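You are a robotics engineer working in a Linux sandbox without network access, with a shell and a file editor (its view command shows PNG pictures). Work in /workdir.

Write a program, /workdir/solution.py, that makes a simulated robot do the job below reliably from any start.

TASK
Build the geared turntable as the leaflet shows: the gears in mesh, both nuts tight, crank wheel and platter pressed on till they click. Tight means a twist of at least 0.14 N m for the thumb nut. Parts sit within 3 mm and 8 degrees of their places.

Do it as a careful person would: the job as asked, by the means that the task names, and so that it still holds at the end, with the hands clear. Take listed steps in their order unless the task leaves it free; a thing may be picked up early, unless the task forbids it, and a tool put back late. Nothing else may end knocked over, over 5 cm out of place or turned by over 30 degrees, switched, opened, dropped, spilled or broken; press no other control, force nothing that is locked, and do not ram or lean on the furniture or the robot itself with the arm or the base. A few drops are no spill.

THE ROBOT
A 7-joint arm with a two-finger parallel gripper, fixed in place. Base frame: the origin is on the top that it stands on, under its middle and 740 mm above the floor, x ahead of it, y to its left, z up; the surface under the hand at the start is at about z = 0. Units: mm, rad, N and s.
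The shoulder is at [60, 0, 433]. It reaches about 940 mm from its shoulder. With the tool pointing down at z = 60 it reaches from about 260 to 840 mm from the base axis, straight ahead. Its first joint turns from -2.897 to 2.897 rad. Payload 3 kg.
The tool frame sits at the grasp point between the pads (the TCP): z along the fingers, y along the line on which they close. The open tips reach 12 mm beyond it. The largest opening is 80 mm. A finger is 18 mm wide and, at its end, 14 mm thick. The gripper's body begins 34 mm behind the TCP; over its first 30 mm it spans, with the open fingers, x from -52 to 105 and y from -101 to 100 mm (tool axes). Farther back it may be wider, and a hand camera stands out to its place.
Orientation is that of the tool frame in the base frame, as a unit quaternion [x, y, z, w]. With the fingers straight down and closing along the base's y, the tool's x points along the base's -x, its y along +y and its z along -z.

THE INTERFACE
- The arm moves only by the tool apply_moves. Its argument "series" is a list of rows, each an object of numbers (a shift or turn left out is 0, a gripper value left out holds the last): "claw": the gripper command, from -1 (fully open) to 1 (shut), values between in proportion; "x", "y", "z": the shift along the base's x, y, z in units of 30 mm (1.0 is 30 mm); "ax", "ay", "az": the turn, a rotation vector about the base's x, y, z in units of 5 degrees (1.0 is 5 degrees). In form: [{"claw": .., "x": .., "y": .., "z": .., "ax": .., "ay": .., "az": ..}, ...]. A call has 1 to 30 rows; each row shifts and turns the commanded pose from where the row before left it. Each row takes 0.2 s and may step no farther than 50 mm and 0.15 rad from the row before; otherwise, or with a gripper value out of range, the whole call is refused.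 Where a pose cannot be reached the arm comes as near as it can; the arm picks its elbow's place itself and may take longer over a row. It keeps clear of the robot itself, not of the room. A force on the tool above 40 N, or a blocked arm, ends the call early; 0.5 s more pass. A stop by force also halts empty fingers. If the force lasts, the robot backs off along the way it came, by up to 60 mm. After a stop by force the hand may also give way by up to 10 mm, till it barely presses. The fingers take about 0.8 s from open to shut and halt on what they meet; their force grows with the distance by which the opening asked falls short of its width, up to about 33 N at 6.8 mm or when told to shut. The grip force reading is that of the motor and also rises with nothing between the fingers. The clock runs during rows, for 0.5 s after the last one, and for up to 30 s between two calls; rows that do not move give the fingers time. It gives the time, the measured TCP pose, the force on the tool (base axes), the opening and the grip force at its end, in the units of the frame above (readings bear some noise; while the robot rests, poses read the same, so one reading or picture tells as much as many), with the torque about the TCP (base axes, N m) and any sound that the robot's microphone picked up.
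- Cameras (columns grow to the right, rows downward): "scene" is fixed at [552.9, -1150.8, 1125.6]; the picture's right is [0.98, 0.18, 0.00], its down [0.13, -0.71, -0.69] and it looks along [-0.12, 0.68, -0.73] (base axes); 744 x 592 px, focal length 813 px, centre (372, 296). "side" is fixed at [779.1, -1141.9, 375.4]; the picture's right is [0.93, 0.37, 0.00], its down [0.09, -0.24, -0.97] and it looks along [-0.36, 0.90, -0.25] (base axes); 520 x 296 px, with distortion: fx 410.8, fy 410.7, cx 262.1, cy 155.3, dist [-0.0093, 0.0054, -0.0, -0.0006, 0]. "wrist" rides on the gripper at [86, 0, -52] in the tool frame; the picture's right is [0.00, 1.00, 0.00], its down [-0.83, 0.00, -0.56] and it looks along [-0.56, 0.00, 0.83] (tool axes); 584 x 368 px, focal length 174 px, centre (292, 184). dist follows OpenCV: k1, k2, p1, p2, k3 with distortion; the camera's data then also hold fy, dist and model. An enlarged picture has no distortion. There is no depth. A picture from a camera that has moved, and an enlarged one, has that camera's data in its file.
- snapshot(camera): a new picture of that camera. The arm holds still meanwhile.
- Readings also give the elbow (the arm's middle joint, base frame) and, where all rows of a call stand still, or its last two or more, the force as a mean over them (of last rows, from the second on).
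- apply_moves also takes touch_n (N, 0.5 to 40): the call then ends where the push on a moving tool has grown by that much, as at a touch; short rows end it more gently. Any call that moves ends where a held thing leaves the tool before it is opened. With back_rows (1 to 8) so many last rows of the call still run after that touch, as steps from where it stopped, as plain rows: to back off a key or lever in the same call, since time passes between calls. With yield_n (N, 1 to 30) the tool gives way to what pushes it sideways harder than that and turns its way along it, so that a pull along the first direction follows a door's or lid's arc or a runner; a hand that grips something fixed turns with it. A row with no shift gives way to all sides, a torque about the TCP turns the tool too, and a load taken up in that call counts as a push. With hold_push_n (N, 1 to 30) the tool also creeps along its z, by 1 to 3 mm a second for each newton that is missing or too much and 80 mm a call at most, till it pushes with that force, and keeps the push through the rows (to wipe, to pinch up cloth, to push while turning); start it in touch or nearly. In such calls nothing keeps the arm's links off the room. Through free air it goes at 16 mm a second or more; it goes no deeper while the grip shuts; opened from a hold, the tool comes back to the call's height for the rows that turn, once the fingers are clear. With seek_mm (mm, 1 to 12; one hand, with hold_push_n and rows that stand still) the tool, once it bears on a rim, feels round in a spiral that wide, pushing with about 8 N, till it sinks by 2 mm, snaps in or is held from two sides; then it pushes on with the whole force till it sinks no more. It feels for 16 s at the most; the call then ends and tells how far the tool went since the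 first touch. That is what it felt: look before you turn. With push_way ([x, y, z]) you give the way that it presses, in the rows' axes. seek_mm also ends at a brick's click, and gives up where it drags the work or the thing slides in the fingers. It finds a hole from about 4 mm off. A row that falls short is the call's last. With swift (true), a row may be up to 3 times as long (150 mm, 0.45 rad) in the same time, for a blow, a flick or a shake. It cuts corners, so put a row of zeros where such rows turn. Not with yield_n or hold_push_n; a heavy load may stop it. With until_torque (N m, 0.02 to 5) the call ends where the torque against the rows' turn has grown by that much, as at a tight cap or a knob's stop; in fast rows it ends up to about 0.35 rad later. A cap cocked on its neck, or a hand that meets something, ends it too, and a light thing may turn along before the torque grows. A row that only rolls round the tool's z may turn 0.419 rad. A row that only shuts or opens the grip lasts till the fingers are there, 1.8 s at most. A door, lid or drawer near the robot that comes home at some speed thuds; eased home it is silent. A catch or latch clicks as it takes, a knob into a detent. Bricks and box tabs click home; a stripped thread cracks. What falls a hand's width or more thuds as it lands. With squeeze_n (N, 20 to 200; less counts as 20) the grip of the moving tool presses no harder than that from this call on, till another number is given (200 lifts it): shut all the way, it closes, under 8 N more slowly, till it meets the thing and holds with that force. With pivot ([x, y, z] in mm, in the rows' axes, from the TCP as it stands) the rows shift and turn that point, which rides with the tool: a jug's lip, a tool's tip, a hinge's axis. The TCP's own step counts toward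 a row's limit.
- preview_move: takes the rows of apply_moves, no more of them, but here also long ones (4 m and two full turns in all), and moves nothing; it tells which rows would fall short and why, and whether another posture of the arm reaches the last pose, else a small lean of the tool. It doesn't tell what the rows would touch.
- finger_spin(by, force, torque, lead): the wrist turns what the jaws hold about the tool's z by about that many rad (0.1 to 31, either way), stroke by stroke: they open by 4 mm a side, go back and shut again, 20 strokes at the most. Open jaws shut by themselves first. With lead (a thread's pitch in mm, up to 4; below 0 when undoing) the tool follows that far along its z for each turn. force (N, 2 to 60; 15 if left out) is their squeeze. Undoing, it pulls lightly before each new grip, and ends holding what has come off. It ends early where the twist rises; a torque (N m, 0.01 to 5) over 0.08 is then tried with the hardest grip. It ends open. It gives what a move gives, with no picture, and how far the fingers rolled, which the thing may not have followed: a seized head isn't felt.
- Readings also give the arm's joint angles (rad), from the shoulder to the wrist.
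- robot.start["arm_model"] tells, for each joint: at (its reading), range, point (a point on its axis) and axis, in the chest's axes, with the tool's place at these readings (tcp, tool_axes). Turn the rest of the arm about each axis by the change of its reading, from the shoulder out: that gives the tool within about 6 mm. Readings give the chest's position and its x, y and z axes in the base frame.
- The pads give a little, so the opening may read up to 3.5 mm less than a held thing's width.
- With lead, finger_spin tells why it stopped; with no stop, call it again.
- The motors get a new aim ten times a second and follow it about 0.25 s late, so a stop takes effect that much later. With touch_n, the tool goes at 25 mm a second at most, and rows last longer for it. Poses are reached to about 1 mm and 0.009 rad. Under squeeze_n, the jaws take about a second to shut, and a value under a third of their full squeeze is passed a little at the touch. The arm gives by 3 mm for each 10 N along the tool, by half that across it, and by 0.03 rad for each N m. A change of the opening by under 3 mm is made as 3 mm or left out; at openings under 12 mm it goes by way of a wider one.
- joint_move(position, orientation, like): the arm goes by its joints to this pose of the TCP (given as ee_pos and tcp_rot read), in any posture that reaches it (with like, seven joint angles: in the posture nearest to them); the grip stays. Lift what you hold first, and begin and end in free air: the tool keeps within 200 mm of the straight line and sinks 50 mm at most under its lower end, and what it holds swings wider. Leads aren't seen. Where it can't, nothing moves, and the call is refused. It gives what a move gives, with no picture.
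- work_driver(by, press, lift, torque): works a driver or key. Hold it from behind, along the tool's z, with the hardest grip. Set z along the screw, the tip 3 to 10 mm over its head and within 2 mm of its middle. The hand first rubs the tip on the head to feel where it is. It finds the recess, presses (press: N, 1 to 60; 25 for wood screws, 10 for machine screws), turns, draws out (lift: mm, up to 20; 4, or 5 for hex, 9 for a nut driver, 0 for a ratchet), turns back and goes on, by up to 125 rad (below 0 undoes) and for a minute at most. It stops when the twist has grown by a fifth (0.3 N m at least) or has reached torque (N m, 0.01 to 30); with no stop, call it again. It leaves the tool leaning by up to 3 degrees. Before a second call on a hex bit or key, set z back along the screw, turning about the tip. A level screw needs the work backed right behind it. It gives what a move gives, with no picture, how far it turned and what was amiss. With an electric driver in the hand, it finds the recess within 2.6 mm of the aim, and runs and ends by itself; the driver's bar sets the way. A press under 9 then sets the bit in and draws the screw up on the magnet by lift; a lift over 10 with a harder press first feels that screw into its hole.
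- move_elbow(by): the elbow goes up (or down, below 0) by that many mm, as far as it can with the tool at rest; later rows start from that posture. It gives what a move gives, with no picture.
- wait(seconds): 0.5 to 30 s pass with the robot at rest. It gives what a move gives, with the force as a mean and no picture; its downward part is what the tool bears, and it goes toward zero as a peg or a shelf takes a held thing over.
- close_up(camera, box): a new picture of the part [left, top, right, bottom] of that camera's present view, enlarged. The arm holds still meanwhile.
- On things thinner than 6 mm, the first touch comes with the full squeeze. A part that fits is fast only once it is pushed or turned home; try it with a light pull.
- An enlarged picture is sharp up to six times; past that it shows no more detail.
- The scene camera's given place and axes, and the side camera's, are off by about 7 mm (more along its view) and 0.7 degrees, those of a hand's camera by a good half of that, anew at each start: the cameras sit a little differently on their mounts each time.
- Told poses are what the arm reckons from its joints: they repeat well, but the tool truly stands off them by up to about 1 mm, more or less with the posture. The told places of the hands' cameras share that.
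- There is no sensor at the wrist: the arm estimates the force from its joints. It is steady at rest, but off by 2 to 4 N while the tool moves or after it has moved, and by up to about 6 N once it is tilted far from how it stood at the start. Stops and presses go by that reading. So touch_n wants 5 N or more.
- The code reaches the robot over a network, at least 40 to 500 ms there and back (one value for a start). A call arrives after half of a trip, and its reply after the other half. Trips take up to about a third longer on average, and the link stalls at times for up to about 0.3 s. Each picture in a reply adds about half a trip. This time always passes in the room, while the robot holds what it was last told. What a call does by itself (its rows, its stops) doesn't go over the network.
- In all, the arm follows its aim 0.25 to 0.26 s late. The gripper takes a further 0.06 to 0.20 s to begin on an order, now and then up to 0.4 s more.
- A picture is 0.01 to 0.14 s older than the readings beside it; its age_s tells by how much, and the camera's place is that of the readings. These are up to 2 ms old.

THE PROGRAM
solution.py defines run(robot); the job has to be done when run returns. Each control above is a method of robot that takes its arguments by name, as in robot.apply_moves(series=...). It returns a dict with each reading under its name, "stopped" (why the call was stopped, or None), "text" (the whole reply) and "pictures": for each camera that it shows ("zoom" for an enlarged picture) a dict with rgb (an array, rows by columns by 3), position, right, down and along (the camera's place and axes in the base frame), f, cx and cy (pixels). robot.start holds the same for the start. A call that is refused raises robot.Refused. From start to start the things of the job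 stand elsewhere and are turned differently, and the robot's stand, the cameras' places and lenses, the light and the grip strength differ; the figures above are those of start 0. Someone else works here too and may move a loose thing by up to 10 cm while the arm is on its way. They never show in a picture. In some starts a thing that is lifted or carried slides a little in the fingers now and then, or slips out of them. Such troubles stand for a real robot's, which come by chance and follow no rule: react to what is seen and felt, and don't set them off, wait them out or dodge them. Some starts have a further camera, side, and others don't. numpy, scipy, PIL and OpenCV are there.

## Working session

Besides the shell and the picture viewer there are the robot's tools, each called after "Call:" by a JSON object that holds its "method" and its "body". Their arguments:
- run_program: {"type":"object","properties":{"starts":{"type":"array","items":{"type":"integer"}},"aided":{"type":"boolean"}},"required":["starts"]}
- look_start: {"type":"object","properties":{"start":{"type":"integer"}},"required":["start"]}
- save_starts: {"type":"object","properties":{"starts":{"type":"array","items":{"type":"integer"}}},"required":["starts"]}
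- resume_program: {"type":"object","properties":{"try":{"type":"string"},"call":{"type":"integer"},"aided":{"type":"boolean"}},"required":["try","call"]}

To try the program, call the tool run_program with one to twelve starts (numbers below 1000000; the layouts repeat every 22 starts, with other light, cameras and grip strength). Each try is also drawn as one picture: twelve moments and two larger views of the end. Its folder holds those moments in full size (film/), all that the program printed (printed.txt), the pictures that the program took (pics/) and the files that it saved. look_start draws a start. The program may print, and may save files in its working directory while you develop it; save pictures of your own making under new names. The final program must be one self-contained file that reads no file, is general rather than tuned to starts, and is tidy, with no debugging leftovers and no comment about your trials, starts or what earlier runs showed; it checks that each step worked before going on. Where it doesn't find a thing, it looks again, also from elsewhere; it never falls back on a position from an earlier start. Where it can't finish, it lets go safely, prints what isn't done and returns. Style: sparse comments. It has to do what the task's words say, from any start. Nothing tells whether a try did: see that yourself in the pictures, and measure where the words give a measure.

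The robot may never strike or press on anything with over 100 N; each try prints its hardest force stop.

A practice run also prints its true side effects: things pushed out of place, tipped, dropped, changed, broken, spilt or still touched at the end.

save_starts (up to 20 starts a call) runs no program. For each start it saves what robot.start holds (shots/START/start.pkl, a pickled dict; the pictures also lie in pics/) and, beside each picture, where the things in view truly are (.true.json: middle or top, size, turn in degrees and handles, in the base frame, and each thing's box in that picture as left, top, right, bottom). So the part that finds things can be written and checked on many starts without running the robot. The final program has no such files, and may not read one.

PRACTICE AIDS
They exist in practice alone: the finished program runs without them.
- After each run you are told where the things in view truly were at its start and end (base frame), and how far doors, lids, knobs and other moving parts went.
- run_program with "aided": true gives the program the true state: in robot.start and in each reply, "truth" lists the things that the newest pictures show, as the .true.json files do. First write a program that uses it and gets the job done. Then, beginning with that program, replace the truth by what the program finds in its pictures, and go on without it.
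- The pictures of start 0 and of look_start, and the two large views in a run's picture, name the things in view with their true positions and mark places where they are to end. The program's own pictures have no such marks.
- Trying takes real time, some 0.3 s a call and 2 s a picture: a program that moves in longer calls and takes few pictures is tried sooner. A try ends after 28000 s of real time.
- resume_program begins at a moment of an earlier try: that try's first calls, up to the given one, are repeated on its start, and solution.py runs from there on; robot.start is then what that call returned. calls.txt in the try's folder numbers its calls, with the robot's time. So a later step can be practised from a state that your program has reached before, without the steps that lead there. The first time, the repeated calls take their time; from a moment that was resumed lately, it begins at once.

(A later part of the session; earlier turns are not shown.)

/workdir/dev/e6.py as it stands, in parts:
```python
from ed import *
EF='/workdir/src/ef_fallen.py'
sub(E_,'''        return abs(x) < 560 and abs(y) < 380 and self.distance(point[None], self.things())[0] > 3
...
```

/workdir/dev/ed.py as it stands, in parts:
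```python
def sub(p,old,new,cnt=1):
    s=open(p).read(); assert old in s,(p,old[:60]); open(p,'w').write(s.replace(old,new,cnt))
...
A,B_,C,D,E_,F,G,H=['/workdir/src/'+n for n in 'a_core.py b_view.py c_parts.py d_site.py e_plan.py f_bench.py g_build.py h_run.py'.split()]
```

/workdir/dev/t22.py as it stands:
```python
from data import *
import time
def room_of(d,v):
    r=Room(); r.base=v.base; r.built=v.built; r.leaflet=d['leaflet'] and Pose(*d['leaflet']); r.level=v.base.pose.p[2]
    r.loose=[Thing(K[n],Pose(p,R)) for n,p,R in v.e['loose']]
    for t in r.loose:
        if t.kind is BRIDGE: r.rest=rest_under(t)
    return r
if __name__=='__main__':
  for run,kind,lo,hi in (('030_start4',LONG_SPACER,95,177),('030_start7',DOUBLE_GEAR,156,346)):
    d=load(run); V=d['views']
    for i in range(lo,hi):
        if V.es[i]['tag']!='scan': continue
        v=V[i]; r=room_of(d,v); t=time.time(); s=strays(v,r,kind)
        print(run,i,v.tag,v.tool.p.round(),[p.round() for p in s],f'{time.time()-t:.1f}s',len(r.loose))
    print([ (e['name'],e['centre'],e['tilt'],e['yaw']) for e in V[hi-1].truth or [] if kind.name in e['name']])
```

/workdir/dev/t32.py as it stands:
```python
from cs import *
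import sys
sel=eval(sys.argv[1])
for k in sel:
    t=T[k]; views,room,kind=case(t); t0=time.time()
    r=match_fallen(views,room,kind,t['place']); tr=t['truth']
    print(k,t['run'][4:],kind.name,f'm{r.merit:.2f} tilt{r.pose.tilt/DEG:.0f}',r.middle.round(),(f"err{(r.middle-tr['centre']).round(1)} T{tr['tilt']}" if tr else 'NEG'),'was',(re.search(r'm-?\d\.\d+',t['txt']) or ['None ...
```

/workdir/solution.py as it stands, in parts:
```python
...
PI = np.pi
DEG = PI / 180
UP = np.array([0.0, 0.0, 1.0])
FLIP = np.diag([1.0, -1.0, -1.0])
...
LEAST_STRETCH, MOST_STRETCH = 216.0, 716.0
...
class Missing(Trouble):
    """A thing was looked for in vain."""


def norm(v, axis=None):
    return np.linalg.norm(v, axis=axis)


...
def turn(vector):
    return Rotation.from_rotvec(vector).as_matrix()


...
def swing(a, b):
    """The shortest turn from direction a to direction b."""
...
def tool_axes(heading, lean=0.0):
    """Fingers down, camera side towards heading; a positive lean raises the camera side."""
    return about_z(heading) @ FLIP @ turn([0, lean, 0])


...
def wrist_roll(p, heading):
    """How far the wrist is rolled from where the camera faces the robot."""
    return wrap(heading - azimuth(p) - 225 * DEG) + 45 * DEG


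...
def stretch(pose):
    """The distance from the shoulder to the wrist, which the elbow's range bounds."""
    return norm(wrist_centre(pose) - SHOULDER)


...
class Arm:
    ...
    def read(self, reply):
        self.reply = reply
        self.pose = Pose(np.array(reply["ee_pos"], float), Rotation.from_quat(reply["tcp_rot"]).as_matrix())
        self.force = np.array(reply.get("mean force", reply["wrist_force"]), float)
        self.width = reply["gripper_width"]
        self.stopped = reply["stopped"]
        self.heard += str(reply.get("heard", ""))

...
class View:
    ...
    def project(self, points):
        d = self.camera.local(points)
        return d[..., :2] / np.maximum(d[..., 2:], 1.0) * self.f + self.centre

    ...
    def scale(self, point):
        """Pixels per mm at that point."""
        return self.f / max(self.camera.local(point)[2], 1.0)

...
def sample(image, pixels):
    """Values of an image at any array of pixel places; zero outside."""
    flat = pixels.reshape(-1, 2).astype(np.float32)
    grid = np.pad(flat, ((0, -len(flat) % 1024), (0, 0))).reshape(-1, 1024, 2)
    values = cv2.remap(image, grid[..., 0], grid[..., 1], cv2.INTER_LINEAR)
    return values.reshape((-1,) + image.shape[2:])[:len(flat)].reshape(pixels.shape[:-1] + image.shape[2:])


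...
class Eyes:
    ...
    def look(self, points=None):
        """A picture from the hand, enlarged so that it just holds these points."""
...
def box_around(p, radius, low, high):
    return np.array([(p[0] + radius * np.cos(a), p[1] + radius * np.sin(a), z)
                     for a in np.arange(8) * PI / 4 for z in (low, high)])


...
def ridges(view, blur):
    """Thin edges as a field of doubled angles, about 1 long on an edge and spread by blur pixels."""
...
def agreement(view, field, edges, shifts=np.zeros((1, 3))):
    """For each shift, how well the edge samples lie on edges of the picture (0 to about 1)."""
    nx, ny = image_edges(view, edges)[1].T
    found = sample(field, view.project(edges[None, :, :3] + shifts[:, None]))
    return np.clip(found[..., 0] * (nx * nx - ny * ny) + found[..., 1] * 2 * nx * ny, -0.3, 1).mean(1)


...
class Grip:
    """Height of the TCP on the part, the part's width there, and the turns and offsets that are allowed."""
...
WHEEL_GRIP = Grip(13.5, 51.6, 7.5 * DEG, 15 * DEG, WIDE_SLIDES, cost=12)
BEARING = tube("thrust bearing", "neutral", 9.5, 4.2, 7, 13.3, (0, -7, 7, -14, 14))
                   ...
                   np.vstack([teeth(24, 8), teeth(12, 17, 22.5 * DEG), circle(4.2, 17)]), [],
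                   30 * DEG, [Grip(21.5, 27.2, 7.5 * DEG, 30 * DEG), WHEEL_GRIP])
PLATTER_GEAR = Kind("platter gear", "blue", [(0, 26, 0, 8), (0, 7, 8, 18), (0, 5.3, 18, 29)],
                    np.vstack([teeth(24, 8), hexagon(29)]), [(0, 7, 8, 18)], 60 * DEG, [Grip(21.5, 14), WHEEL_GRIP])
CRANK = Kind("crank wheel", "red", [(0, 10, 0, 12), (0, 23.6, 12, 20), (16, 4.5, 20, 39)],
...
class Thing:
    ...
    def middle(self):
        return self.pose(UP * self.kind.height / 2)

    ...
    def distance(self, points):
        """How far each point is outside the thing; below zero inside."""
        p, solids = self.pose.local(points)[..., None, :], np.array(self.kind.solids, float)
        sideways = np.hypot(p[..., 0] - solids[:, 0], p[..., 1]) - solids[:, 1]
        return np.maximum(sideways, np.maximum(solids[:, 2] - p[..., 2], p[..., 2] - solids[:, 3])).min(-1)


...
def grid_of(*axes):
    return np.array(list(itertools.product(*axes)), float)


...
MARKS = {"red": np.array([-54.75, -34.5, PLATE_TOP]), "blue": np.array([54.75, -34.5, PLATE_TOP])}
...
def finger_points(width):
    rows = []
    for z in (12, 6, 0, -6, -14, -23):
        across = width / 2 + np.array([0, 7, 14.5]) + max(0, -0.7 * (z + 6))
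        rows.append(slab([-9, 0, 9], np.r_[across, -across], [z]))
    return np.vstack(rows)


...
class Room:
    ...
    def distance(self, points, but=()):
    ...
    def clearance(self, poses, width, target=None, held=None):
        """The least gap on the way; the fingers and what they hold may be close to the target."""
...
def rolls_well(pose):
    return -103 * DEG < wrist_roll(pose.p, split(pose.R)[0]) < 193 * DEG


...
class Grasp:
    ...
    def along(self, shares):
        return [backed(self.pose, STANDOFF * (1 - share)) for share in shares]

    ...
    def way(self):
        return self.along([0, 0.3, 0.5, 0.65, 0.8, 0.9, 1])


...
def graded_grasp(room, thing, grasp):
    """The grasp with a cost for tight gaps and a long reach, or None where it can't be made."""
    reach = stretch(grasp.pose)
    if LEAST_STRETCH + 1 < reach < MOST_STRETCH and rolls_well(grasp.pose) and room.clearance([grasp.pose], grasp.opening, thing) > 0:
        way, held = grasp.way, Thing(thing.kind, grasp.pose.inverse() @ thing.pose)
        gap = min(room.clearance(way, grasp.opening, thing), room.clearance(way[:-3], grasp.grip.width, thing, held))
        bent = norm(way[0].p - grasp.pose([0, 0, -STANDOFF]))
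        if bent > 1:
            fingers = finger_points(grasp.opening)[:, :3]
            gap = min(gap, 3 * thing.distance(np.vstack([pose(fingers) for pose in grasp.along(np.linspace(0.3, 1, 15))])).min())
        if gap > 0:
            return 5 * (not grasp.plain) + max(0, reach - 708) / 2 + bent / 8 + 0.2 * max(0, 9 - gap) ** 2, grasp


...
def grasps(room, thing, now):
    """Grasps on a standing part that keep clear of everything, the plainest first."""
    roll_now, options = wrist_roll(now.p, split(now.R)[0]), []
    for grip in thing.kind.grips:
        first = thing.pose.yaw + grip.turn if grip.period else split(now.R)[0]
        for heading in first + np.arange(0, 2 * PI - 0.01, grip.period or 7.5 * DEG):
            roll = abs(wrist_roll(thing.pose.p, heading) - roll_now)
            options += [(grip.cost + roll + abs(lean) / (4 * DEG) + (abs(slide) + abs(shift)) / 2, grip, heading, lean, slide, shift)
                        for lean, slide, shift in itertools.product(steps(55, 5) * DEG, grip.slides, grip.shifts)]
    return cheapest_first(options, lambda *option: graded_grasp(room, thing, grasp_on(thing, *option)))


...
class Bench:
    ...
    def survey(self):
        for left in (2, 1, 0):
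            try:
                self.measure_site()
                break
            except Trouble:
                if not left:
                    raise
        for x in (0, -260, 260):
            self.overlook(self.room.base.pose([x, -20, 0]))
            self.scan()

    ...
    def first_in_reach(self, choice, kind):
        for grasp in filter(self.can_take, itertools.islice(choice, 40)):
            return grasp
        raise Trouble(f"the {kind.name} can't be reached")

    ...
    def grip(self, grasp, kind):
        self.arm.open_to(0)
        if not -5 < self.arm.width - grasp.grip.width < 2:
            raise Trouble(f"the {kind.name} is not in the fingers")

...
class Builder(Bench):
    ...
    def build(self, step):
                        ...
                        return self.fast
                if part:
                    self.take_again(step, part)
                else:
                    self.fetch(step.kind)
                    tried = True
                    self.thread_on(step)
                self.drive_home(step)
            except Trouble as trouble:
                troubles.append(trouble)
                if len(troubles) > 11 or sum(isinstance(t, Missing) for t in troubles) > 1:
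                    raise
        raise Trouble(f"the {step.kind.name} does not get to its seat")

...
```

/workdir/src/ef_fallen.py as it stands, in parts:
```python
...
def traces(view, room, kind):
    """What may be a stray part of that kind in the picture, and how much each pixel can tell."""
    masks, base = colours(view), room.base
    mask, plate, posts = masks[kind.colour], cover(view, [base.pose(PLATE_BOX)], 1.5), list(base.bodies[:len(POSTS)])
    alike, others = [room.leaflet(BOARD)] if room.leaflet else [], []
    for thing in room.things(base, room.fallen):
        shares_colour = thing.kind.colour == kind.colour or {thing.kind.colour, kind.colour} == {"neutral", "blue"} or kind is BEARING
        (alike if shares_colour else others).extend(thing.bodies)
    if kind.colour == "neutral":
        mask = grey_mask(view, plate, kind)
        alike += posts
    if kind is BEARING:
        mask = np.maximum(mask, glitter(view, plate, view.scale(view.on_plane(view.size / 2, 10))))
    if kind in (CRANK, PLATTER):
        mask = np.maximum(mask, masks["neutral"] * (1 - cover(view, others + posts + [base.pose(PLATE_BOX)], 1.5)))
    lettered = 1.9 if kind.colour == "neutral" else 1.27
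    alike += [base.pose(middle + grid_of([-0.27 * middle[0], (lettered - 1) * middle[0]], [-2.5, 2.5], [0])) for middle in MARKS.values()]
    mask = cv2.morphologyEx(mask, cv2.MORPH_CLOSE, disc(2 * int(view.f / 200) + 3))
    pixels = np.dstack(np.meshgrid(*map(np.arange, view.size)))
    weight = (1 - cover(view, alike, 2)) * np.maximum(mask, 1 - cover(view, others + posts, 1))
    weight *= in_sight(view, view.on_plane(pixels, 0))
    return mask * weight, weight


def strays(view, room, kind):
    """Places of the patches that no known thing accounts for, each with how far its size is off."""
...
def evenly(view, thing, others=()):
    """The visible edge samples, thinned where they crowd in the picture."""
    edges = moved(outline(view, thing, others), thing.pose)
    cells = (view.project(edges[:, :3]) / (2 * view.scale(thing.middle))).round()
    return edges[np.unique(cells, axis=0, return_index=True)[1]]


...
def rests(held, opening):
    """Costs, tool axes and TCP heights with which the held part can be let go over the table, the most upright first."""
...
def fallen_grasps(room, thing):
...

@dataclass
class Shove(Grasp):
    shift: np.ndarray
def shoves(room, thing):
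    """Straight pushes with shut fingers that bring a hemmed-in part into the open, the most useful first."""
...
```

```bash
cd /workdir/dev && python3 - <<'E'
from ed import *
sub(C,"[Grip(21.5, 27.2, 7.5 * DEG, 30 * DEG), WHEEL_GRIP]","[Grip(22.2, 27.2, 7.5 * DEG, 30 * DEG), WHEEL_GRIP]")
sub(C,"[Grip(21.5, 14), WHEEL_GRIP]","[Grip(22.4, 14), WHEEL_GRIP]")
E
cd /workdir && python3 dev/build.py && python3 - <<'E'
import ast,re,collections
s=open('solution.py').read(); t=ast.parse(s)
names=collections.Counter()
for n in ast.walk(t):
    if isinstance(n,ast.Name) and isinstance(n.ctx,ast.Load): names[n.id]+=1
    if isinstance(n,ast.Attribute) and isinstance(n.ctx,ast.Load): names[n.attr]+=1
for n in ast.walk(t):
    if isinstance(n,(ast.FunctionDef,ast.ClassDef)) and not names[n.name] and not n.name.startswith('__'): print('unused def',n.name)
    if isinstance(n,ast.Name) and isinstance(n.ctx,ast.Store) and not names[n.id] and n.id!='_': print('unused name',n.id,n.lineno)
    if isinstance(n,ast.Attribute) and isinstance(n.ctx,ast.Store) and not names[n.attr]: print('unused attr',n.attr,n.lineno)
    if isinstance(n,ast.FunctionDef):
        loads={m.id for m in ast.walk(n) if isinstance(m,ast.Name) and isinstance(m.ctx,ast.Load)}
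        for a in n.args.args:
            if a.arg not in loads and a.arg!='self': print('unused arg',n.name,a.arg)
        for m in ast.walk(n):
            if isinstance(m,ast.Name) and isinstance(m.ctx,ast.Store) and m.id not in loads and m.id!='_': print('unused local',n.name,m.id)
print(len(s.splitlines()),'lines; longest',max(map(len,s.splitlines())), sum(len(l)>130 for l in s.splitlines()),'over 130')
print([l.strip() for l in s.splitlines() if '#' in l and '-----' not in l])
E
sed -n 140,210p src/b_view.py; cat src/d_site.py
```

```text
unused def run
2090 lines; longest 141 16 over 130
['# A wheel that is not brought past its rim falls back on its face.', '# Closing fingers may draw the rest along with the bridge.', '# The pads relax before a reading is taken, so it shows only a share of the twist.']


def polygon(corners, step, corner=1.5):
    rows = []
    for a, b in zip(corners, np.roll(corners, -1, 0)):
        length = norm(b - a)
        inset = min(0.25, corner / length)
        count = int(max(1, round(length / step)))
        rows += [np.r_[a + s * (b - a), unit(b - a)] for s in (np.linspace(inset, 1 - inset, count) if count > 1 else [0.5])]
    return np.array(rows)


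def rectangle(middle, a, b, step, corner=1.5):
    return polygon(middle + np.array([(-a, -b, 0), (a, -b, 0), (a, b, 0), (-a, b, 0)]), step, corner)


def moved(edges, pose):
    return np.hstack([pose(edges[:, :3]), edges[:, 3:] @ pose.R.T])


def image_edges(view, edges):
    """Pixel places and unit normals of edge samples."""
    uv = view.project(edges[..., :3])
    t = view.project(edges[..., :3] + 0.05 * edges[..., 3:]) - uv
    t /= np.maximum(norm(t, axis=-1)[..., None], 1e-9)
    return uv, np.stack([t[..., 1], -t[..., 0]], -1)


def grain(view):
    if not hasattr(view, "noise"):
        view.noise = float(np.median(norm(np.diff(view.tone[::2], axis=1), axis=2))) + 0.15
    return view.noise


def nearest_edges(view, edges, reach):
    """Searches across each edge sample; gives the places found, the normals and which ones are sound."""
    uv, n = image_edges(view, edges)
    offsets = np.arange(-reach - 1, reach + 1.01, 0.5)
    line = uv[:, None] + n[:, None] * offsets[None, :, None]
    profile = sum(sample(view.tone, line + k * n[:, None, ::-1] * (1, -1)) for k in (-1.5, 0, 1.5)) / 3
    slope, offsets = norm(profile[:, 2:] - profile[:, :-2], axis=2), offsets[1:-1]
    peak = (slope[:, 1:-1] >= slope[:, :-2]) & (slope[:, 1:-1] > slope[:, 2:])
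    merit = np.sqrt(slope[:, 1:-1]) * peak * np.exp(-0.5 * (offsets[1:-1] / reach) ** 2)
    i, k = np.arange(len(uv)), np.argmax(merit, 1) + 1
    a, b, c = slope[i, k - 1], slope[i, k], slope[i, k + 1]
    offset = offsets[k] + 0.25 * np.clip((a - c) / np.minimum(a - 2 * b + c, -1e-6), -1, 1)
    sound = peak[i, k - 1] & (b > 2 * grain(view)) & view.shows(edges[:, :3], reach + 3)
    return uv + n * offset[:, None], n, sound


def ridges(view, blur):
    """Thin edges as a field of doubled angles, about 1 long on an edge and spread by blur pixels."""
    if not hasattr(view, "thin"):
        gx, gy = (cv2.Sobel(view.tone, cv2.CV_32F, *d, scale=0.125) for d in ((1, 0), (0, 1)))
        a, b = (cv2.GaussianBlur(v.sum(2), (0, 0), 0.7) for v in (gx * gx - gy * gy, 2 * gx * gy))
        power, angle = np.hypot(a, b), np.arctan2(b, a) / 2
        grid, step = np.dstack(np.meshgrid(*map(np.arange, view.size))), np.dstack([np.cos(angle), np.sin(angle)])
        crest = (power >= sample(power, grid + step)) & (power > sample(power, grid - step))
        view.thin = np.dstack([a, b]) * (crest / (power + (2 * grain(view)) ** 2))[..., None]
    return cv2.GaussianBlur(view.thin.astype(np.float32), (0, 0), blur) * 2.5 * blur


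def agreement(view, field, edges, shifts=np.zeros((1, 3))):
    """For each shift, how well the edge samples lie on edges of the picture (0 to about 1)."""
    nx, ny = image_edges(view, edges)[1].T
    found = sample(field, view.project(edges[None, :, :3] + shifts[:, None]))
    return np.clip(found[..., 0] * (nx * nx - ny * ny) + found[..., 1] * 2 * nx * ny, -0.3, 1).mean(1)


# ---------------------------------------------------------------- base and leaflet

PLATE_TOP, REST_TOP = 10.0, 12.0
MARKS = {"red": np.array([-54.75, -34.5, PLATE_TOP]), "blue": np.array([54.75, -34.5, PLATE_TOP])}


def patch(x0, x1, y0, y1, z, step):
    x, y = np.meshgrid(np.arange(x0 + step / 2, x1, step), np.arange(y0 + step / 2, y1, step))
    return np.stack([x.ravel(), y.ravel(), np.full(x.size, z)], 1)


def frame_around(a, b, z, step):
    """Points on the outline of a rectangle with half sides a and b."""
    x, y = np.arange(-a, a, step), np.arange(-b, b, step)
    return np.array([(u, s * b, z) for u in x for s in (-1, 1)] + [(s * a, u, z) for u in y for s in (-1, 1)], float)


def blobs(mask, least=4):
    """Pixel lists of the connected patches of a soft mask."""
    count, labels, stats, _ = cv2.connectedComponentsWithStats((mask > 0.5).astype(np.uint8))
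    found = []
    for k in range(1, count):
        x, y, w, h, area = stats[k]
        if area >= least:
            found.append(np.argwhere(labels[y:y + h, x:x + w] == k)[:, ::-1] + (x, y))
    return found


def mark_places(view, colour):
    """Middles of the patches that have the size and shape of a mark on the plate."""
    places = []
    for pixels in blobs(colours(view)[colour]):
        points = view.on_plane(pixels, PLATE_TOP)
        (x, y), sides, _ = cv2.minAreaRect(points[:, :2].astype(np.float32))
        if 18 < max(sides) < 40 and min(sides) < 13:
            places.append(np.array([x, y, PLATE_TOP]))
    return places


def find_base(view):
    """The base's pose, from its two marks on a plate that has table all round it, unlike its pictures on the leaflet."""
    wood, best, best_score = colours(view)["wood"], None, 0.65
    plate, around = patch(-104, 104, -28, 34, PLATE_TOP, 8), frame_around(124, 54, 0, 8)
    for red, blue in itertools.product(mark_places(view, "red"), mark_places(view, "blue")):
        if abs(norm(blue - red) - 109.5) < 12:
            R = about_z(bearing_of(blue - red))
            pose = Pose(at_height((red + blue) / 2 + R @ [0, 34.5, 0], 0), R)
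            score = sample(1 - wood, view.project(pose(plate))).mean() * sample(wood, view.project(pose(around))).mean()
            if score > best_score:
                best, best_score = pose, score
    return best


POSTS = [(-92.75, 63.8), (-54.75, 43.0), (-18.25, 55.0), (18.25, 55.0), (54.75, 43.0), (92.75, 63.8)]
MARK_EDGES = np.vstack([rectangle(middle, 15, 2.5, 2.0) for middle in MARKS.values()])
TIP_EDGES = np.vstack([circle(2.0 if abs(x) > 90 else 2.5, z, x, 12) for x, z in POSTS])
PLATE_EDGES = rectangle(8.7 * UP, 111.5, 39.6, 5, corner=6)
BASE = Kind("base", "neutral",
            [(x, 3 if abs(x) > 90 else 4, PLATE_TOP, z) for x, z in POSTS] + [(x, 42, 0, 8.5) for x in steps(75, 25)],
            np.vstack([MARK_EDGES, TIP_EDGES, PLATE_EDGES]), [], 2 * PI, [])


def calibrate(views, base):
    """Solves for the hand camera's mount and the base's pose from several views of the base."""
    def unpack(x):
        mount = WRIST_MOUNT @ Pose(x[:3], turn(x[3:6]))
        for view in views:
            view.camera = view.tool @ mount
        return mount, flat_pose(*x[6:])

    def solve(misses, x):
        def residuals(y):
            return np.r_[misses(unpack(y)[1]), y[:3] / 8, y[3:6] / 0.015, y[8] / 3]
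        return least_squares(residuals, x, loss="cauchy", f_scale=0.8, x_scale="jac").x

    x = np.r_[np.zeros(6), base.p, base.yaw]
    unpack(x)
    seen = [(view, MARKS[colour], view.project(place)) for view in views for colour in MARKS
            for place in mark_places(view, colour)
            if norm(place - base(MARKS[colour])) < 22 and view.shows(box_around(place, 17, 10, 10)[[0, 4, 8, 12]]).all()]
    if len(seen) < 5:
        raise Trouble("the base's marks are not seen")
    x = solve(lambda pose: np.concatenate([(v.project(pose(p)) - uv) / 4 for v, p, uv in seen]), x)
    both = np.vstack([MARK_EDGES, TIP_EDGES])
    for model, reach in ((MARK_EDGES, 5), (MARK_EDGES, 3), (both, 4), (both, 2.5), (both, 2)):
        pose = unpack(x)[1]
        found = [nearest_edges(view, moved(model, pose), reach) for view in views]

        def misses(pose):
            points = pose(model[:, :3])
            return np.concatenate([((v.project(points) - q) * n).sum(1)[ok] for v, (q, n, ok) in zip(views, found)])
        x = solve(misses, x)
    mount, base = unpack(x)
    if np.median(abs(misses(base))) > 0.8 or norm(x[:3]) > 15:
        raise Trouble("the hand camera's calibration does not fit")
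    return mount, base


BOARD_HALF, BOARD_RISE = 210.0, np.array([0.0, 0.454, 0.891])
LEDGE = (66.0, 102.0)


def outside_robot(points):
    """How far each point is beside the ledge of the robot's body."""
    x, y, _ = np.moveaxis(points, -1, 0)
    return np.max([x - 146, y - 216, -120 - y], 0)


def in_sight(view, points):
    """Which points are in the hand camera's picture, and neither behind the open fingers nor behind the robot."""
    x, y, z = np.moveaxis(view.tool.local(points) - WRIST_MOUNT.p, -1, 0)
    free = (z > 0) & ((x > -1.05 * z) | ((abs(y) < 0.5 * z) & (x > -2.5 * z)))
    return view.shows(points) & free & (outside_robot(view.on_plane(view.project(points), LEDGE[1])) > 0)


def find_leaflet(views, base):
    """The middle of the board's lower edge: a pale border with table beside and in front of it."""
    def border(inset):
        foot = [(x, 0, 0) + inset * (BOARD_RISE if inset > 0 else np.array([0, 1, 0])) for x in np.arange(-200, 201, 20)]
        return np.array(foot + [(s * (BOARD_HALF - inset), 0, 0) + h * BOARD_RISE for s in (-1, 1) for h in range(10, 100, 12)])

    def merits(trials):
        c, s = np.cos(trials[:, 2:]), np.sin(trials[:, 2:])
        inner, outer = (base(np.dstack([trials[:, :1] + c * x - s * y, trials[:, 1:2] + s * x + c * y, z + 0 * c]))
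                        for x, y, z in (border(5).T, border(-6).T))
        total, count = 0, 20
        for view in views:
            seen, wood = in_sight(view, inner) & in_sight(view, outer), colours(view)["wood"]
            step = sample(wood, view.project(outer)) - sample(wood, view.project(inner))
            total, count = total + (step * seen).sum(1), count + seen.sum(1)
        return total / count

    best = np.array([0, 230, 0])
    for trials in (grid_of(steps(260, 10), steps(90, 6), steps(24 * DEG, 2 * DEG)),
                   grid_of(steps(16, 2), steps(8, 1), steps(2 * DEG, 0.4 * DEG))):
        scores = merits(best + trials)
        best = best + trials[scores > scores.max() - 0.01].mean(0)
    return base @ flat_pose(best[0], best[1], 0, best[2]) if scores.max() > 0.35 else None


def extent(points, way):
    along = points @ np.array([way, np.cross(UP, way)]).T
    return (along.max(0) + along.min(0)) / 2, along.max(0) - along.min(0)


def colour_fits(kind, share):
    if kind is PLATTER:
        return share["blue"] > 0.08 and share["neutral"] > 0.25
    return share[kind.colour] > 0.35


def sight(view, kind, pixels, floor):
    """The pose in which the part's silhouette covers these pixels, and by how many mm it misses them."""
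    plane = floor + kind.height / 2
    points = view.on_plane(pixels, plane)
    place, yaw = at_height(points.mean(0), floor), 0.0
    way = unit(at_height(place - view.camera.p + 0.01, 0))
    hull = kind.hull[:64] if kind is CRANK else kind.hull
    if kind is BRIDGE:
        way = np.linalg.svd(points - points.mean(0), full_matrices=False)[2][0]
        yaw = bearing_of(way)
    middle, size = extent(points, way)
    for _ in range(2):
        model_middle, model_size = extent(view.on_plane(view.project(flat_pose(*place, yaw)(hull)), plane), way)
        place = place + (middle - model_middle) @ np.array([way, np.cross(UP, way)])
    return flat_pose(*place, yaw), abs(size - model_size) * (0.6, 1)


def shade(view):
    """How much paler each pixel is than its surroundings."""
    light = np.clip(tints(view)[..., 2] * 70 - 150, 0, 255).astype(np.uint8)
    return (light - cv2.medianBlur(light, 2 * int(view.f / 14) + 1).astype(float)) / 70


def spots(view):
    return ramp(abs(shade(view)), 0.08, 0.22)


def sightings(view):
    """Patches on the table that have the colour and the size of a part; the small grey ones may show by shade alone."""
    masks, found = colours(view), []
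    layers = [masks[k] for k in ("red", "green", "blue", "gold", "neutral")] + [1 - masks["wood"], spots(view)]
    for layer, pixels in ((layer, pixels) for layer in layers for pixels in blobs(layer, 8)):
        place = view.on_plane(pixels.mean(0), 10)
        scale, span = view.scale(place), np.ptp(view.on_plane(pixels, 10), axis=0).max()
        if not 9 < span < 230 or place[2] > 11 or pixels.min() < 1 or (pixels.max(0) > view.size - 2).any():
            continue
        rim = cv2.convexHull(pixels.astype(np.int32))[:, 0]
        inside = np.zeros(view.size[::-1], np.uint8)
        cv2.fillConvexPoly(inside, rim, 1)
        gap = cv2.distanceTransform(1 - inside, cv2.DIST_L2, 3)
        around = masks["wood"][(gap > 1 + 1.5 * scale) & (gap < 3 + 5 * scale)].mean()
        share = {k: mask[inside > 0].mean() for k, mask in masks.items()}
        for kind, floor in [(kind, 0.0) for kind in SMALL_KINDS] + [(BRIDGE, REST_TOP), (BRIDGE, 0.0)]:
            faint = kind in (BEARING, SHORT_SPACER) and layer is layers[-1] and share["neutral"] + share["wood"] > 0.8
            if around > 0.5 and (faint or colour_fits(kind, share)):
                pose, miss = sight(view, kind, pixels, floor)
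                slack = 3.0 + 1.5 / scale + 0.12 * kind.radius + 6 * (kind is BRIDGE)
                merit = around * np.exp(-0.5 * (norm(miss) / slack) ** 2) * (0.6 if faint else 1)
                if merit > 0.07 and in_sight(view, pose.p):
                    found.append(Thing(kind, pose, merit))
    return sorted(found, key=lambda thing: -thing.merit)
```

```bash
cd /workdir && awk 'length>128 {print FILENAME":"FNR": "$0}' src/*.py
```

```text
src/c_parts.py:174:     total = sum(len(edges) * agreement(view, ridges(view, 1 + 0.08 * view.scale(fitted.middle)), edges)[0] for view, edges in seen)
src/e_plan.py:123:     if LEAST_STRETCH + 1 < reach < MOST_STRETCH and rolls_well(grasp.pose) and room.clearance([grasp.pose], grasp.opening, thing) > 0:
src/e_plan.py:129:             gap = min(gap, 3 * thing.distance(np.vstack([pose(fingers) for pose in grasp.along(np.linspace(0.3, 1, 15))])).min())
src/e_plan.py:153:             options += [(grip.cost + roll + abs(lean) / (4 * DEG) + (abs(slide) + abs(shift)) / 2, grip, heading, lean, slide, shift)
src/ef_fallen.py:51:         shares_colour = thing.kind.colour == kind.colour or {thing.kind.colour, kind.colour} == {"neutral", "blue"} or kind is BEARING
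src/ef_fallen.py:61:     alike += [base.pose(middle + grid_of([-0.27 * middle[0], (lettered - 1) * middle[0]], [-2.5, 2.5], [0])) for middle in MARKS.values()]
src/ef_fallen.py:162:     inside, seen = (sum(sample(image, view.project(core)).mean(1) for view, image in zip(views, images)) for images in (masks, weights))
src/ef_fallen.py:194:         total = sum(len(edges) * agreement(view, field, edges, shifts) for view, field, edges in zip(views, fields, seen) if len(edges))
src/ef_fallen.py:195:         return (total + np.zeros(len(shifts))) / max(sum(map(len, seen)), 0.6 * sum(len(evenly(view, part)) for view in views), 60)
src/ef_fallen.py:247:     leans = [tool_axes(0, lean * DEG) for lean in range(-50, 76, 5)] + [FLIP @ turn([side * 22 * DEG, 0, 0]) for side in (-1, 1)]
src/ef_fallen.py:269:         if abs(along) < max(7, grip.width / 4) and deep < 10 and thing.distance(pose(finger_points(grip.width + 1)[:, :3])).min() > -0.5:
src/ef_fallen.py:298:         if height < hull[:, 2].max() - 2.5 and all(LEAST_STRETCH < stretch(pose) < MOST_STRETCH and rolls_well(pose) for pose in path[::11]):
src/ef_fallen.py:312:             options += [(length / 8 + 2 * (60 - space) + abs(lean) / 5 + abs(offset), shift, angle + side * PI / 2, lean * DEG, offset)
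src/ef_fallen.py:313:                         for side, lean, offset in itertools.product(range(4), (0, -15, 15, 30), (0, -5, 5, -10, 10)) if length > 10]
src/f_bench.py:203:         found = [entry for points in (box_around(around, 150, 0, 40), None) for entry in strays(self.eyes.look(points), self.room, kind)]
src/f_bench.py:238:             grasp = self.first_in_reach(itertools.chain(itertools.islice(fallen_grasps(room, thing), 25), shoves(room, thing)), kind)
src/f_bench.py:364:             return LEAST_STRETCH < stretch(way[-1]) < MOST_STRETCH and rolls_well(way[-1]) and room.clearance(way, opening, **options) > 1.5
src/f_bench.py:380:                    for unsteady, R, height in rests(held, opening) for k in np.argsort(costs)[:60] for roll in np.arange(-3, 5) * PI / 4]
```

```bash
cd /workdir/dev && python3 - <<'E'
from ed import *
EF='/workdir/src/ef_fallen.py'
sub(C,'''    total = sum(len(edges) * agreement(view, ridges(view, 1 + 0.08 * view.scale(fitted.middle)), edges)[0] for view, edges in seen)
''','''    total = sum(len(edges) * agreement(view, ridges(view, 1 + 0.08 * view.scale(fitted.middle)), edges)[0]
                for view, edges in seen)
''')
sub(E_,'''@dataclass
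class Grasp:''','''def attainable(pose):
    return LEAST_STRETCH + 1 < stretch(pose) < MOST_STRETCH and rolls_well(pose)


@dataclass
class Grasp:''')
sub(E_,'''    reach = stretch(grasp.pose)
    if LEAST_STRETCH + 1 < reach < MOST_STRETCH and rolls_well(grasp.pose) and room.clearance([grasp.pose], grasp.opening, thing) > 0:
''','''    if attainable(grasp.pose) and room.clearance([grasp.pose], grasp.opening, thing) > 0:
''')
sub(E_,"max(0, reach - 708) / 2","max(0, stretch(grasp.pose) - 708) / 2")
sub(E_,'''            fingers = finger_points(grasp.opening)[:, :3]
            gap = min(gap, 3 * thing.distance(np.vstack([pose(fingers) for pose in grasp.along(np.linspace(0.3, 1, 15))])).min())
''','''            swept = np.vstack([pose(finger_points(grasp.opening)[:, :3]) for pose in grasp.along(np.linspace(0.3, 1, 15))])
            gap = min(gap, 3 * thing.distance(swept).min())
''')
sub(E_,'''            roll = abs(wrist_roll(thing.pose.p, heading) - roll_now)
            options += [(grip.cost + roll + abs(lean)''','''            cost = grip.cost + abs(wrist_roll(thing.pose.p, heading) - roll_now)
            options += [(cost + abs(lean)''')
sub(EF,'''        shares_colour = thing.kind.colour == kind.colour or {thing.kind.colour, kind.colour} == {"neutral", "blue"} or kind is BEARING
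        (alike if shares_colour else others).extend(thing.bodies)
''','''        shares_colour = thing.kind.colour == kind.colour or {thing.kind.colour, kind.colour} == {"neutral", "blue"}
        (alike if shares_colour or kind is BEARING else others).extend(thing.bodies)
''')
sub(EF,'''    lettered = 1.9 if kind.colour == "neutral" else 1.27
    alike += [base.pose(middle + grid_of([-0.27 * middle[0], (lettered - 1) * middle[0]], [-2.5, 2.5], [0])) for middle in MARKS.values()]
''','''    printed = np.array([-15, 49 if kind.colour == "neutral" else 15])
    alike += [base.pose(mark + grid_of(np.sign(mark[0]) * printed, [-2.5, 2.5], [0])) for mark in MARKS.values()]
''')
sub(EF,'''    inside, seen = (sum(sample(image, view.project(core)).mean(1) for view, image in zip(views, images)) for images in (masks, weights))
''','''    inside, seen = (sum(sample(image, view.project(core)).mean(1) for view, image in zip(views, images))
                    for images in (masks, weights))
''')
sub(EF,'''        total = sum(len(edges) * agreement(view, field, edges, shifts) for view, field, edges in zip(views, fields, seen) if len(edges))
        return (total + np.zeros(len(shifts))) / max(sum(map(len, seen)), 0.6 * sum(len(evenly(view, part)) for view in views), 60)
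''','''        total = sum((len(edges) * agreement(view, field, edges, shifts)
                     for view, field, edges in zip(views, fields, seen) if len(edges)), np.zeros(len(shifts)))
        return total / max(sum(map(len, seen)), 0.6 * sum(len(evenly(view, part)) for view in views), 60)
''')
sub(EF,'''    leans = [tool_axes(0, lean * DEG) for lean in range(-50, 76, 5)] + [FLIP @ turn([side * 22 * DEG, 0, 0]) for side in (-1, 1)]
    for R in [turn(swing(FLIP @ axis, UP)) @ FLIP] + leans:
''','''    leans = [tool_axes(0, lean * DEG) for lean in range(-50, 76, 5)]
    cants = [FLIP @ turn([side * 22 * DEG, 0, 0]) for side in (-1, 1)]
    for R in [turn(swing(FLIP @ axis, UP)) @ FLIP] + leans + cants:
''')
sub(EF,'''        if abs(along) < max(7, grip.width / 4) and deep < 10 and thing.distance(pose(finger_points(grip.width + 1)[:, :3])).min() > -0.5:
''','''        between_pads = abs(along) < max(7, grip.width / 4) and deep < 10
        if between_pads and thing.distance(pose(finger_points(grip.width + 1)[:, :3])).min() > -0.5:
''')
sub(EF,"all(LEAST_STRETCH < stretch(pose) < MOST_STRETCH and rolls_well(pose) for pose in path[::11])","all(map(attainable, path[::11]))")
sub(EF,'''            options += [(length / 8 + 2 * (60 - space) + abs(lean) / 5 + abs(offset), shift, angle + side * PI / 2, lean * DEG, offset)
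                        for side, lean, offset in itertools.product(range(4), (0, -15, 15, 30), (0, -5, 5, -10, 10)) if length > 10]
''','''            cost = length / 8 + 2 * (60 - space)
            options += [(cost + abs(lean) / 5 + abs(offset), shift, angle + side * PI / 2, lean * DEG, offset)
                        for side, lean, offset in grid_of(range(4), (0, -15, 15, 30), (0, -5, 5, -10, 10)) if length > 10]
''')
sub(F,'''        found = [entry for points in (box_around(around, 150, 0, 40), None) for entry in strays(self.eyes.look(points), self.room, kind)]
''','''        views = [self.eyes.look(box_around(around, 150, 0, 40)), self.eyes.look()]
        found = [entry for view in views for entry in strays(view, self.room, kind)]
''')
sub(F,'''            grasp = self.first_in_reach(itertools.chain(itertools.islice(fallen_grasps(room, thing), 25), shoves(room, thing)), kind)
''','''            choice = itertools.chain(itertools.islice(fallen_grasps(room, thing), 25), shoves(room, thing))
            grasp = self.first_in_reach(choice, kind)
''')
sub(F,"return LEAST_STRETCH < stretch(way[-1]) < MOST_STRETCH and rolls_well(way[-1]) and room.clearance","return attainable(way[-1]) and room.clearance")
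sub(F,'''                   for unsteady, R, height in rests(held, opening) for k in np.argsort(costs)[:60] for roll in np.arange(-3, 5) * PI / 4]
''','''                   for unsteady, R, height in rests(held, opening)
                   for k in np.argsort(costs)[:60] for roll in np.arange(-3, 5) * PI / 4]
''')
sub(A,'''    """A thing was looked for in vain."""
''','''    """A thing was looked for in vain."""


# A fit that is given a picture with nothing usable in it fails with one of the library errors.
SETBACKS = (Trouble, ValueError, IndexError, cv2.error)
''')
sub(F,'''                break
            except Trouble:
''','''                break
            except SETBACKS:
''')
sub(G,'''            except Trouble as trouble:
                troubles.append''','''            except SETBACKS as trouble:
                troubles.append''')
sub(G,'''            except Trouble as trouble:
                print(''','''            except SETBACKS as trouble:
                print(''')
sub(H,"except Trouble as trouble:","except SETBACKS as trouble:")
# dev: log library errors that are swallowed
s=open('main5.py').read()
s=s[:s.index('SEED=2')]+"""SEED=3;NDROP=5;CAP=3400;REAL=False;WEIGHTS=[2,2,1.5,1.5,1.5,1,1,1,1.5,1.5,2,2,2,1.5,1.5]
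SETBACKS=(Trouble,)
"""
open('main5.py','w').write(s)
E
cd /workdir && python3 dev/build.py dev/keep.py dev/trace.py dev/main5.py && python3 -c "import ast;ast.parse(open('solution.py').read())" && cd dev && cat t41.py | head -30
```

```text
from t22 import *
def mk(kind,mid,ax,yaw=0):
    R=turn(swing(UP,unit(ax)))@about_z(yaw); return placed(kind,np.array(mid,float),R)
cases=[('037_start22',329,mk(PILLAR,[534.4,-202.9,6.2],[-.48,.88,0])),('037_start24',317,mk(BRIDGE,[619.9,183.3,2.9],UP,-125*DEG)),('037_start38',415,mk(BRIDGE,[104,533.6,2.2],UP,38*DEG)),
 ('037_start27',392,mk(PLATTER,[643.3,-13.5,11.6],[.07,-.02,-1])),('037_start27',392,mk(DOUBLE_GEAR,[643.3,-13.5,8.5],[.0,-.0,-1])),('037_start27',392,mk(NUT,[643.3,-13.5,5.5],[.0,-.0,-1]))]
for run,i,th in cases:
    d=load(run); v=d['views'][i]; r=room_of(d,v); r.loose=[t for t in r.loose if t.distance(th.middle)>3]
    if not r.rest:
        b=[e for e in d['views'].es if any(l[0]=='bridge' for l in e['loose'])][0]; r.rest=rest_under([Thing(BRIDGE,Pose(p,R)) for n,p,R in b['loose'] if n=='bridge'][0])
    r.fallen=th; bl=r.base.pose
    t=time.time(); g=next(fallen_grasps(r,th),None); t1=time.time()-t
    print(run,th.kind.name,bl.local(th.middle).round(),f'{t1:.0f}s',end=' ')
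    if g:
        h=held_by(g.pose,th); c,R,z=rests(h,g.opening)[0]
        print('grasp',g.pose.p,'camz',g.pose.R[2,0].round(2),g.grip.width,'held',h.pose.p,'rest',c,np.degrees(np.arccos(R[2]@h.pose.R[:,2])),np.degrees(np.arccos(-R[2,2])),z)
        b=Bench.__new__(Bench); b.room=r; r.fallen=None; b.held=h; b.grasp=g; b.arm=type('A',(),{})(); b.arm.aim=g.way[0]
        t=time.time(); dn=next(b.settings()); print('   setting',dn.pose.p,(dn.pose@h.pose).tilt/DEG,f'{time.time()-t:.0f}s')
    else:
        t=time.time(); s=next(shoves(r,th),None); print('shove',s and (bl.local(s.pose.p).round(),(s.shift@bl.R).round(),(s.pose.R[:,0]@bl.R).round(2)),f'{time.time()-t:.0f}s')
        if s:
            th2=Thing(th.kind,th.pose.shifted(s.shift-4*unit(s.shift))); r.fallen=th2; g=next(fallen_grasps(r,th2),None); print('   after',g and bl.local(g.pose.p).round())
```

```bash
cd /workdir/dev && timeout 500 python3 t41.py | cut -c1-200; python3 t32.py "[155,170,71]"
```

```text
037_start22 pillar [21. 53.  6.] 2s shove (array([-17.,  53.,  14.]), array([114.,   0.,   0.]), array([-0., -1.,  0.])) 0s
   after [139.  51.  17.]
037_start24 bridge [-20.  78.   3.] 1s shove (array([-139.,   57.,   14.]), array([122.,  22.,   0.]), array([-0.18,  0.98,  0.  ])) 0s
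   after [95. 99. 16.]
037_start38 bridge [ 1. 74.  3.] 1s shove (array([122.,  59.,  14.]), array([-133.,   17.,    0.]), array([-0.12, -0.99,  0.  ])) 0s
   after [-128.   90.   13.]
037_start27 platter [ 144. -143.   12.] 5s grasp [644.4  -13.85  24.42] camz -0.59 20 held [ 0.14 -0.    3.4 ] rest 90.5 80.0 59.999999999999986 27.418551283180804
   setting [679.69 -27.28  27.19] 80.0 0s
037_start27 double gear [ 144. -143.    9.] 5s grasp [651.2  -17.83  16.16] camz -0.5 52 held [-8.22  0.    3.78] rest 104.0746203377142 80.00000000000001 70.0 37.815129974537804
   setting [659.15 -29.44  37.59] 80.00000000000001 0s
037_start27 thumb nut [ 144. -143.    6.] 5s grasp [638.53 -14.89  16.16] camz -0.5 19.2 held [-1.72 -0.    6.95] rest 186.8965042835496 95.0 55.00000000000001 21.35854310358155
   setting [603.34 -28.61  21.13] 95.0 0s
155 start30 thrust bearing m0.62 tilt90 [515. 279.  18.] err[ 0.5 -0.1  0.2] T90 was None 6s
170 start41 thrust bearing m0.43 tilt90 [562. 285.  10.] err[0.5 0.2 0.5] T90 was None 6s
71 start8 short spacer m0.73 tilt90 [498. 222.   8.] err[-0.4  0.1  0.7] T90 was m0.38 5s
```

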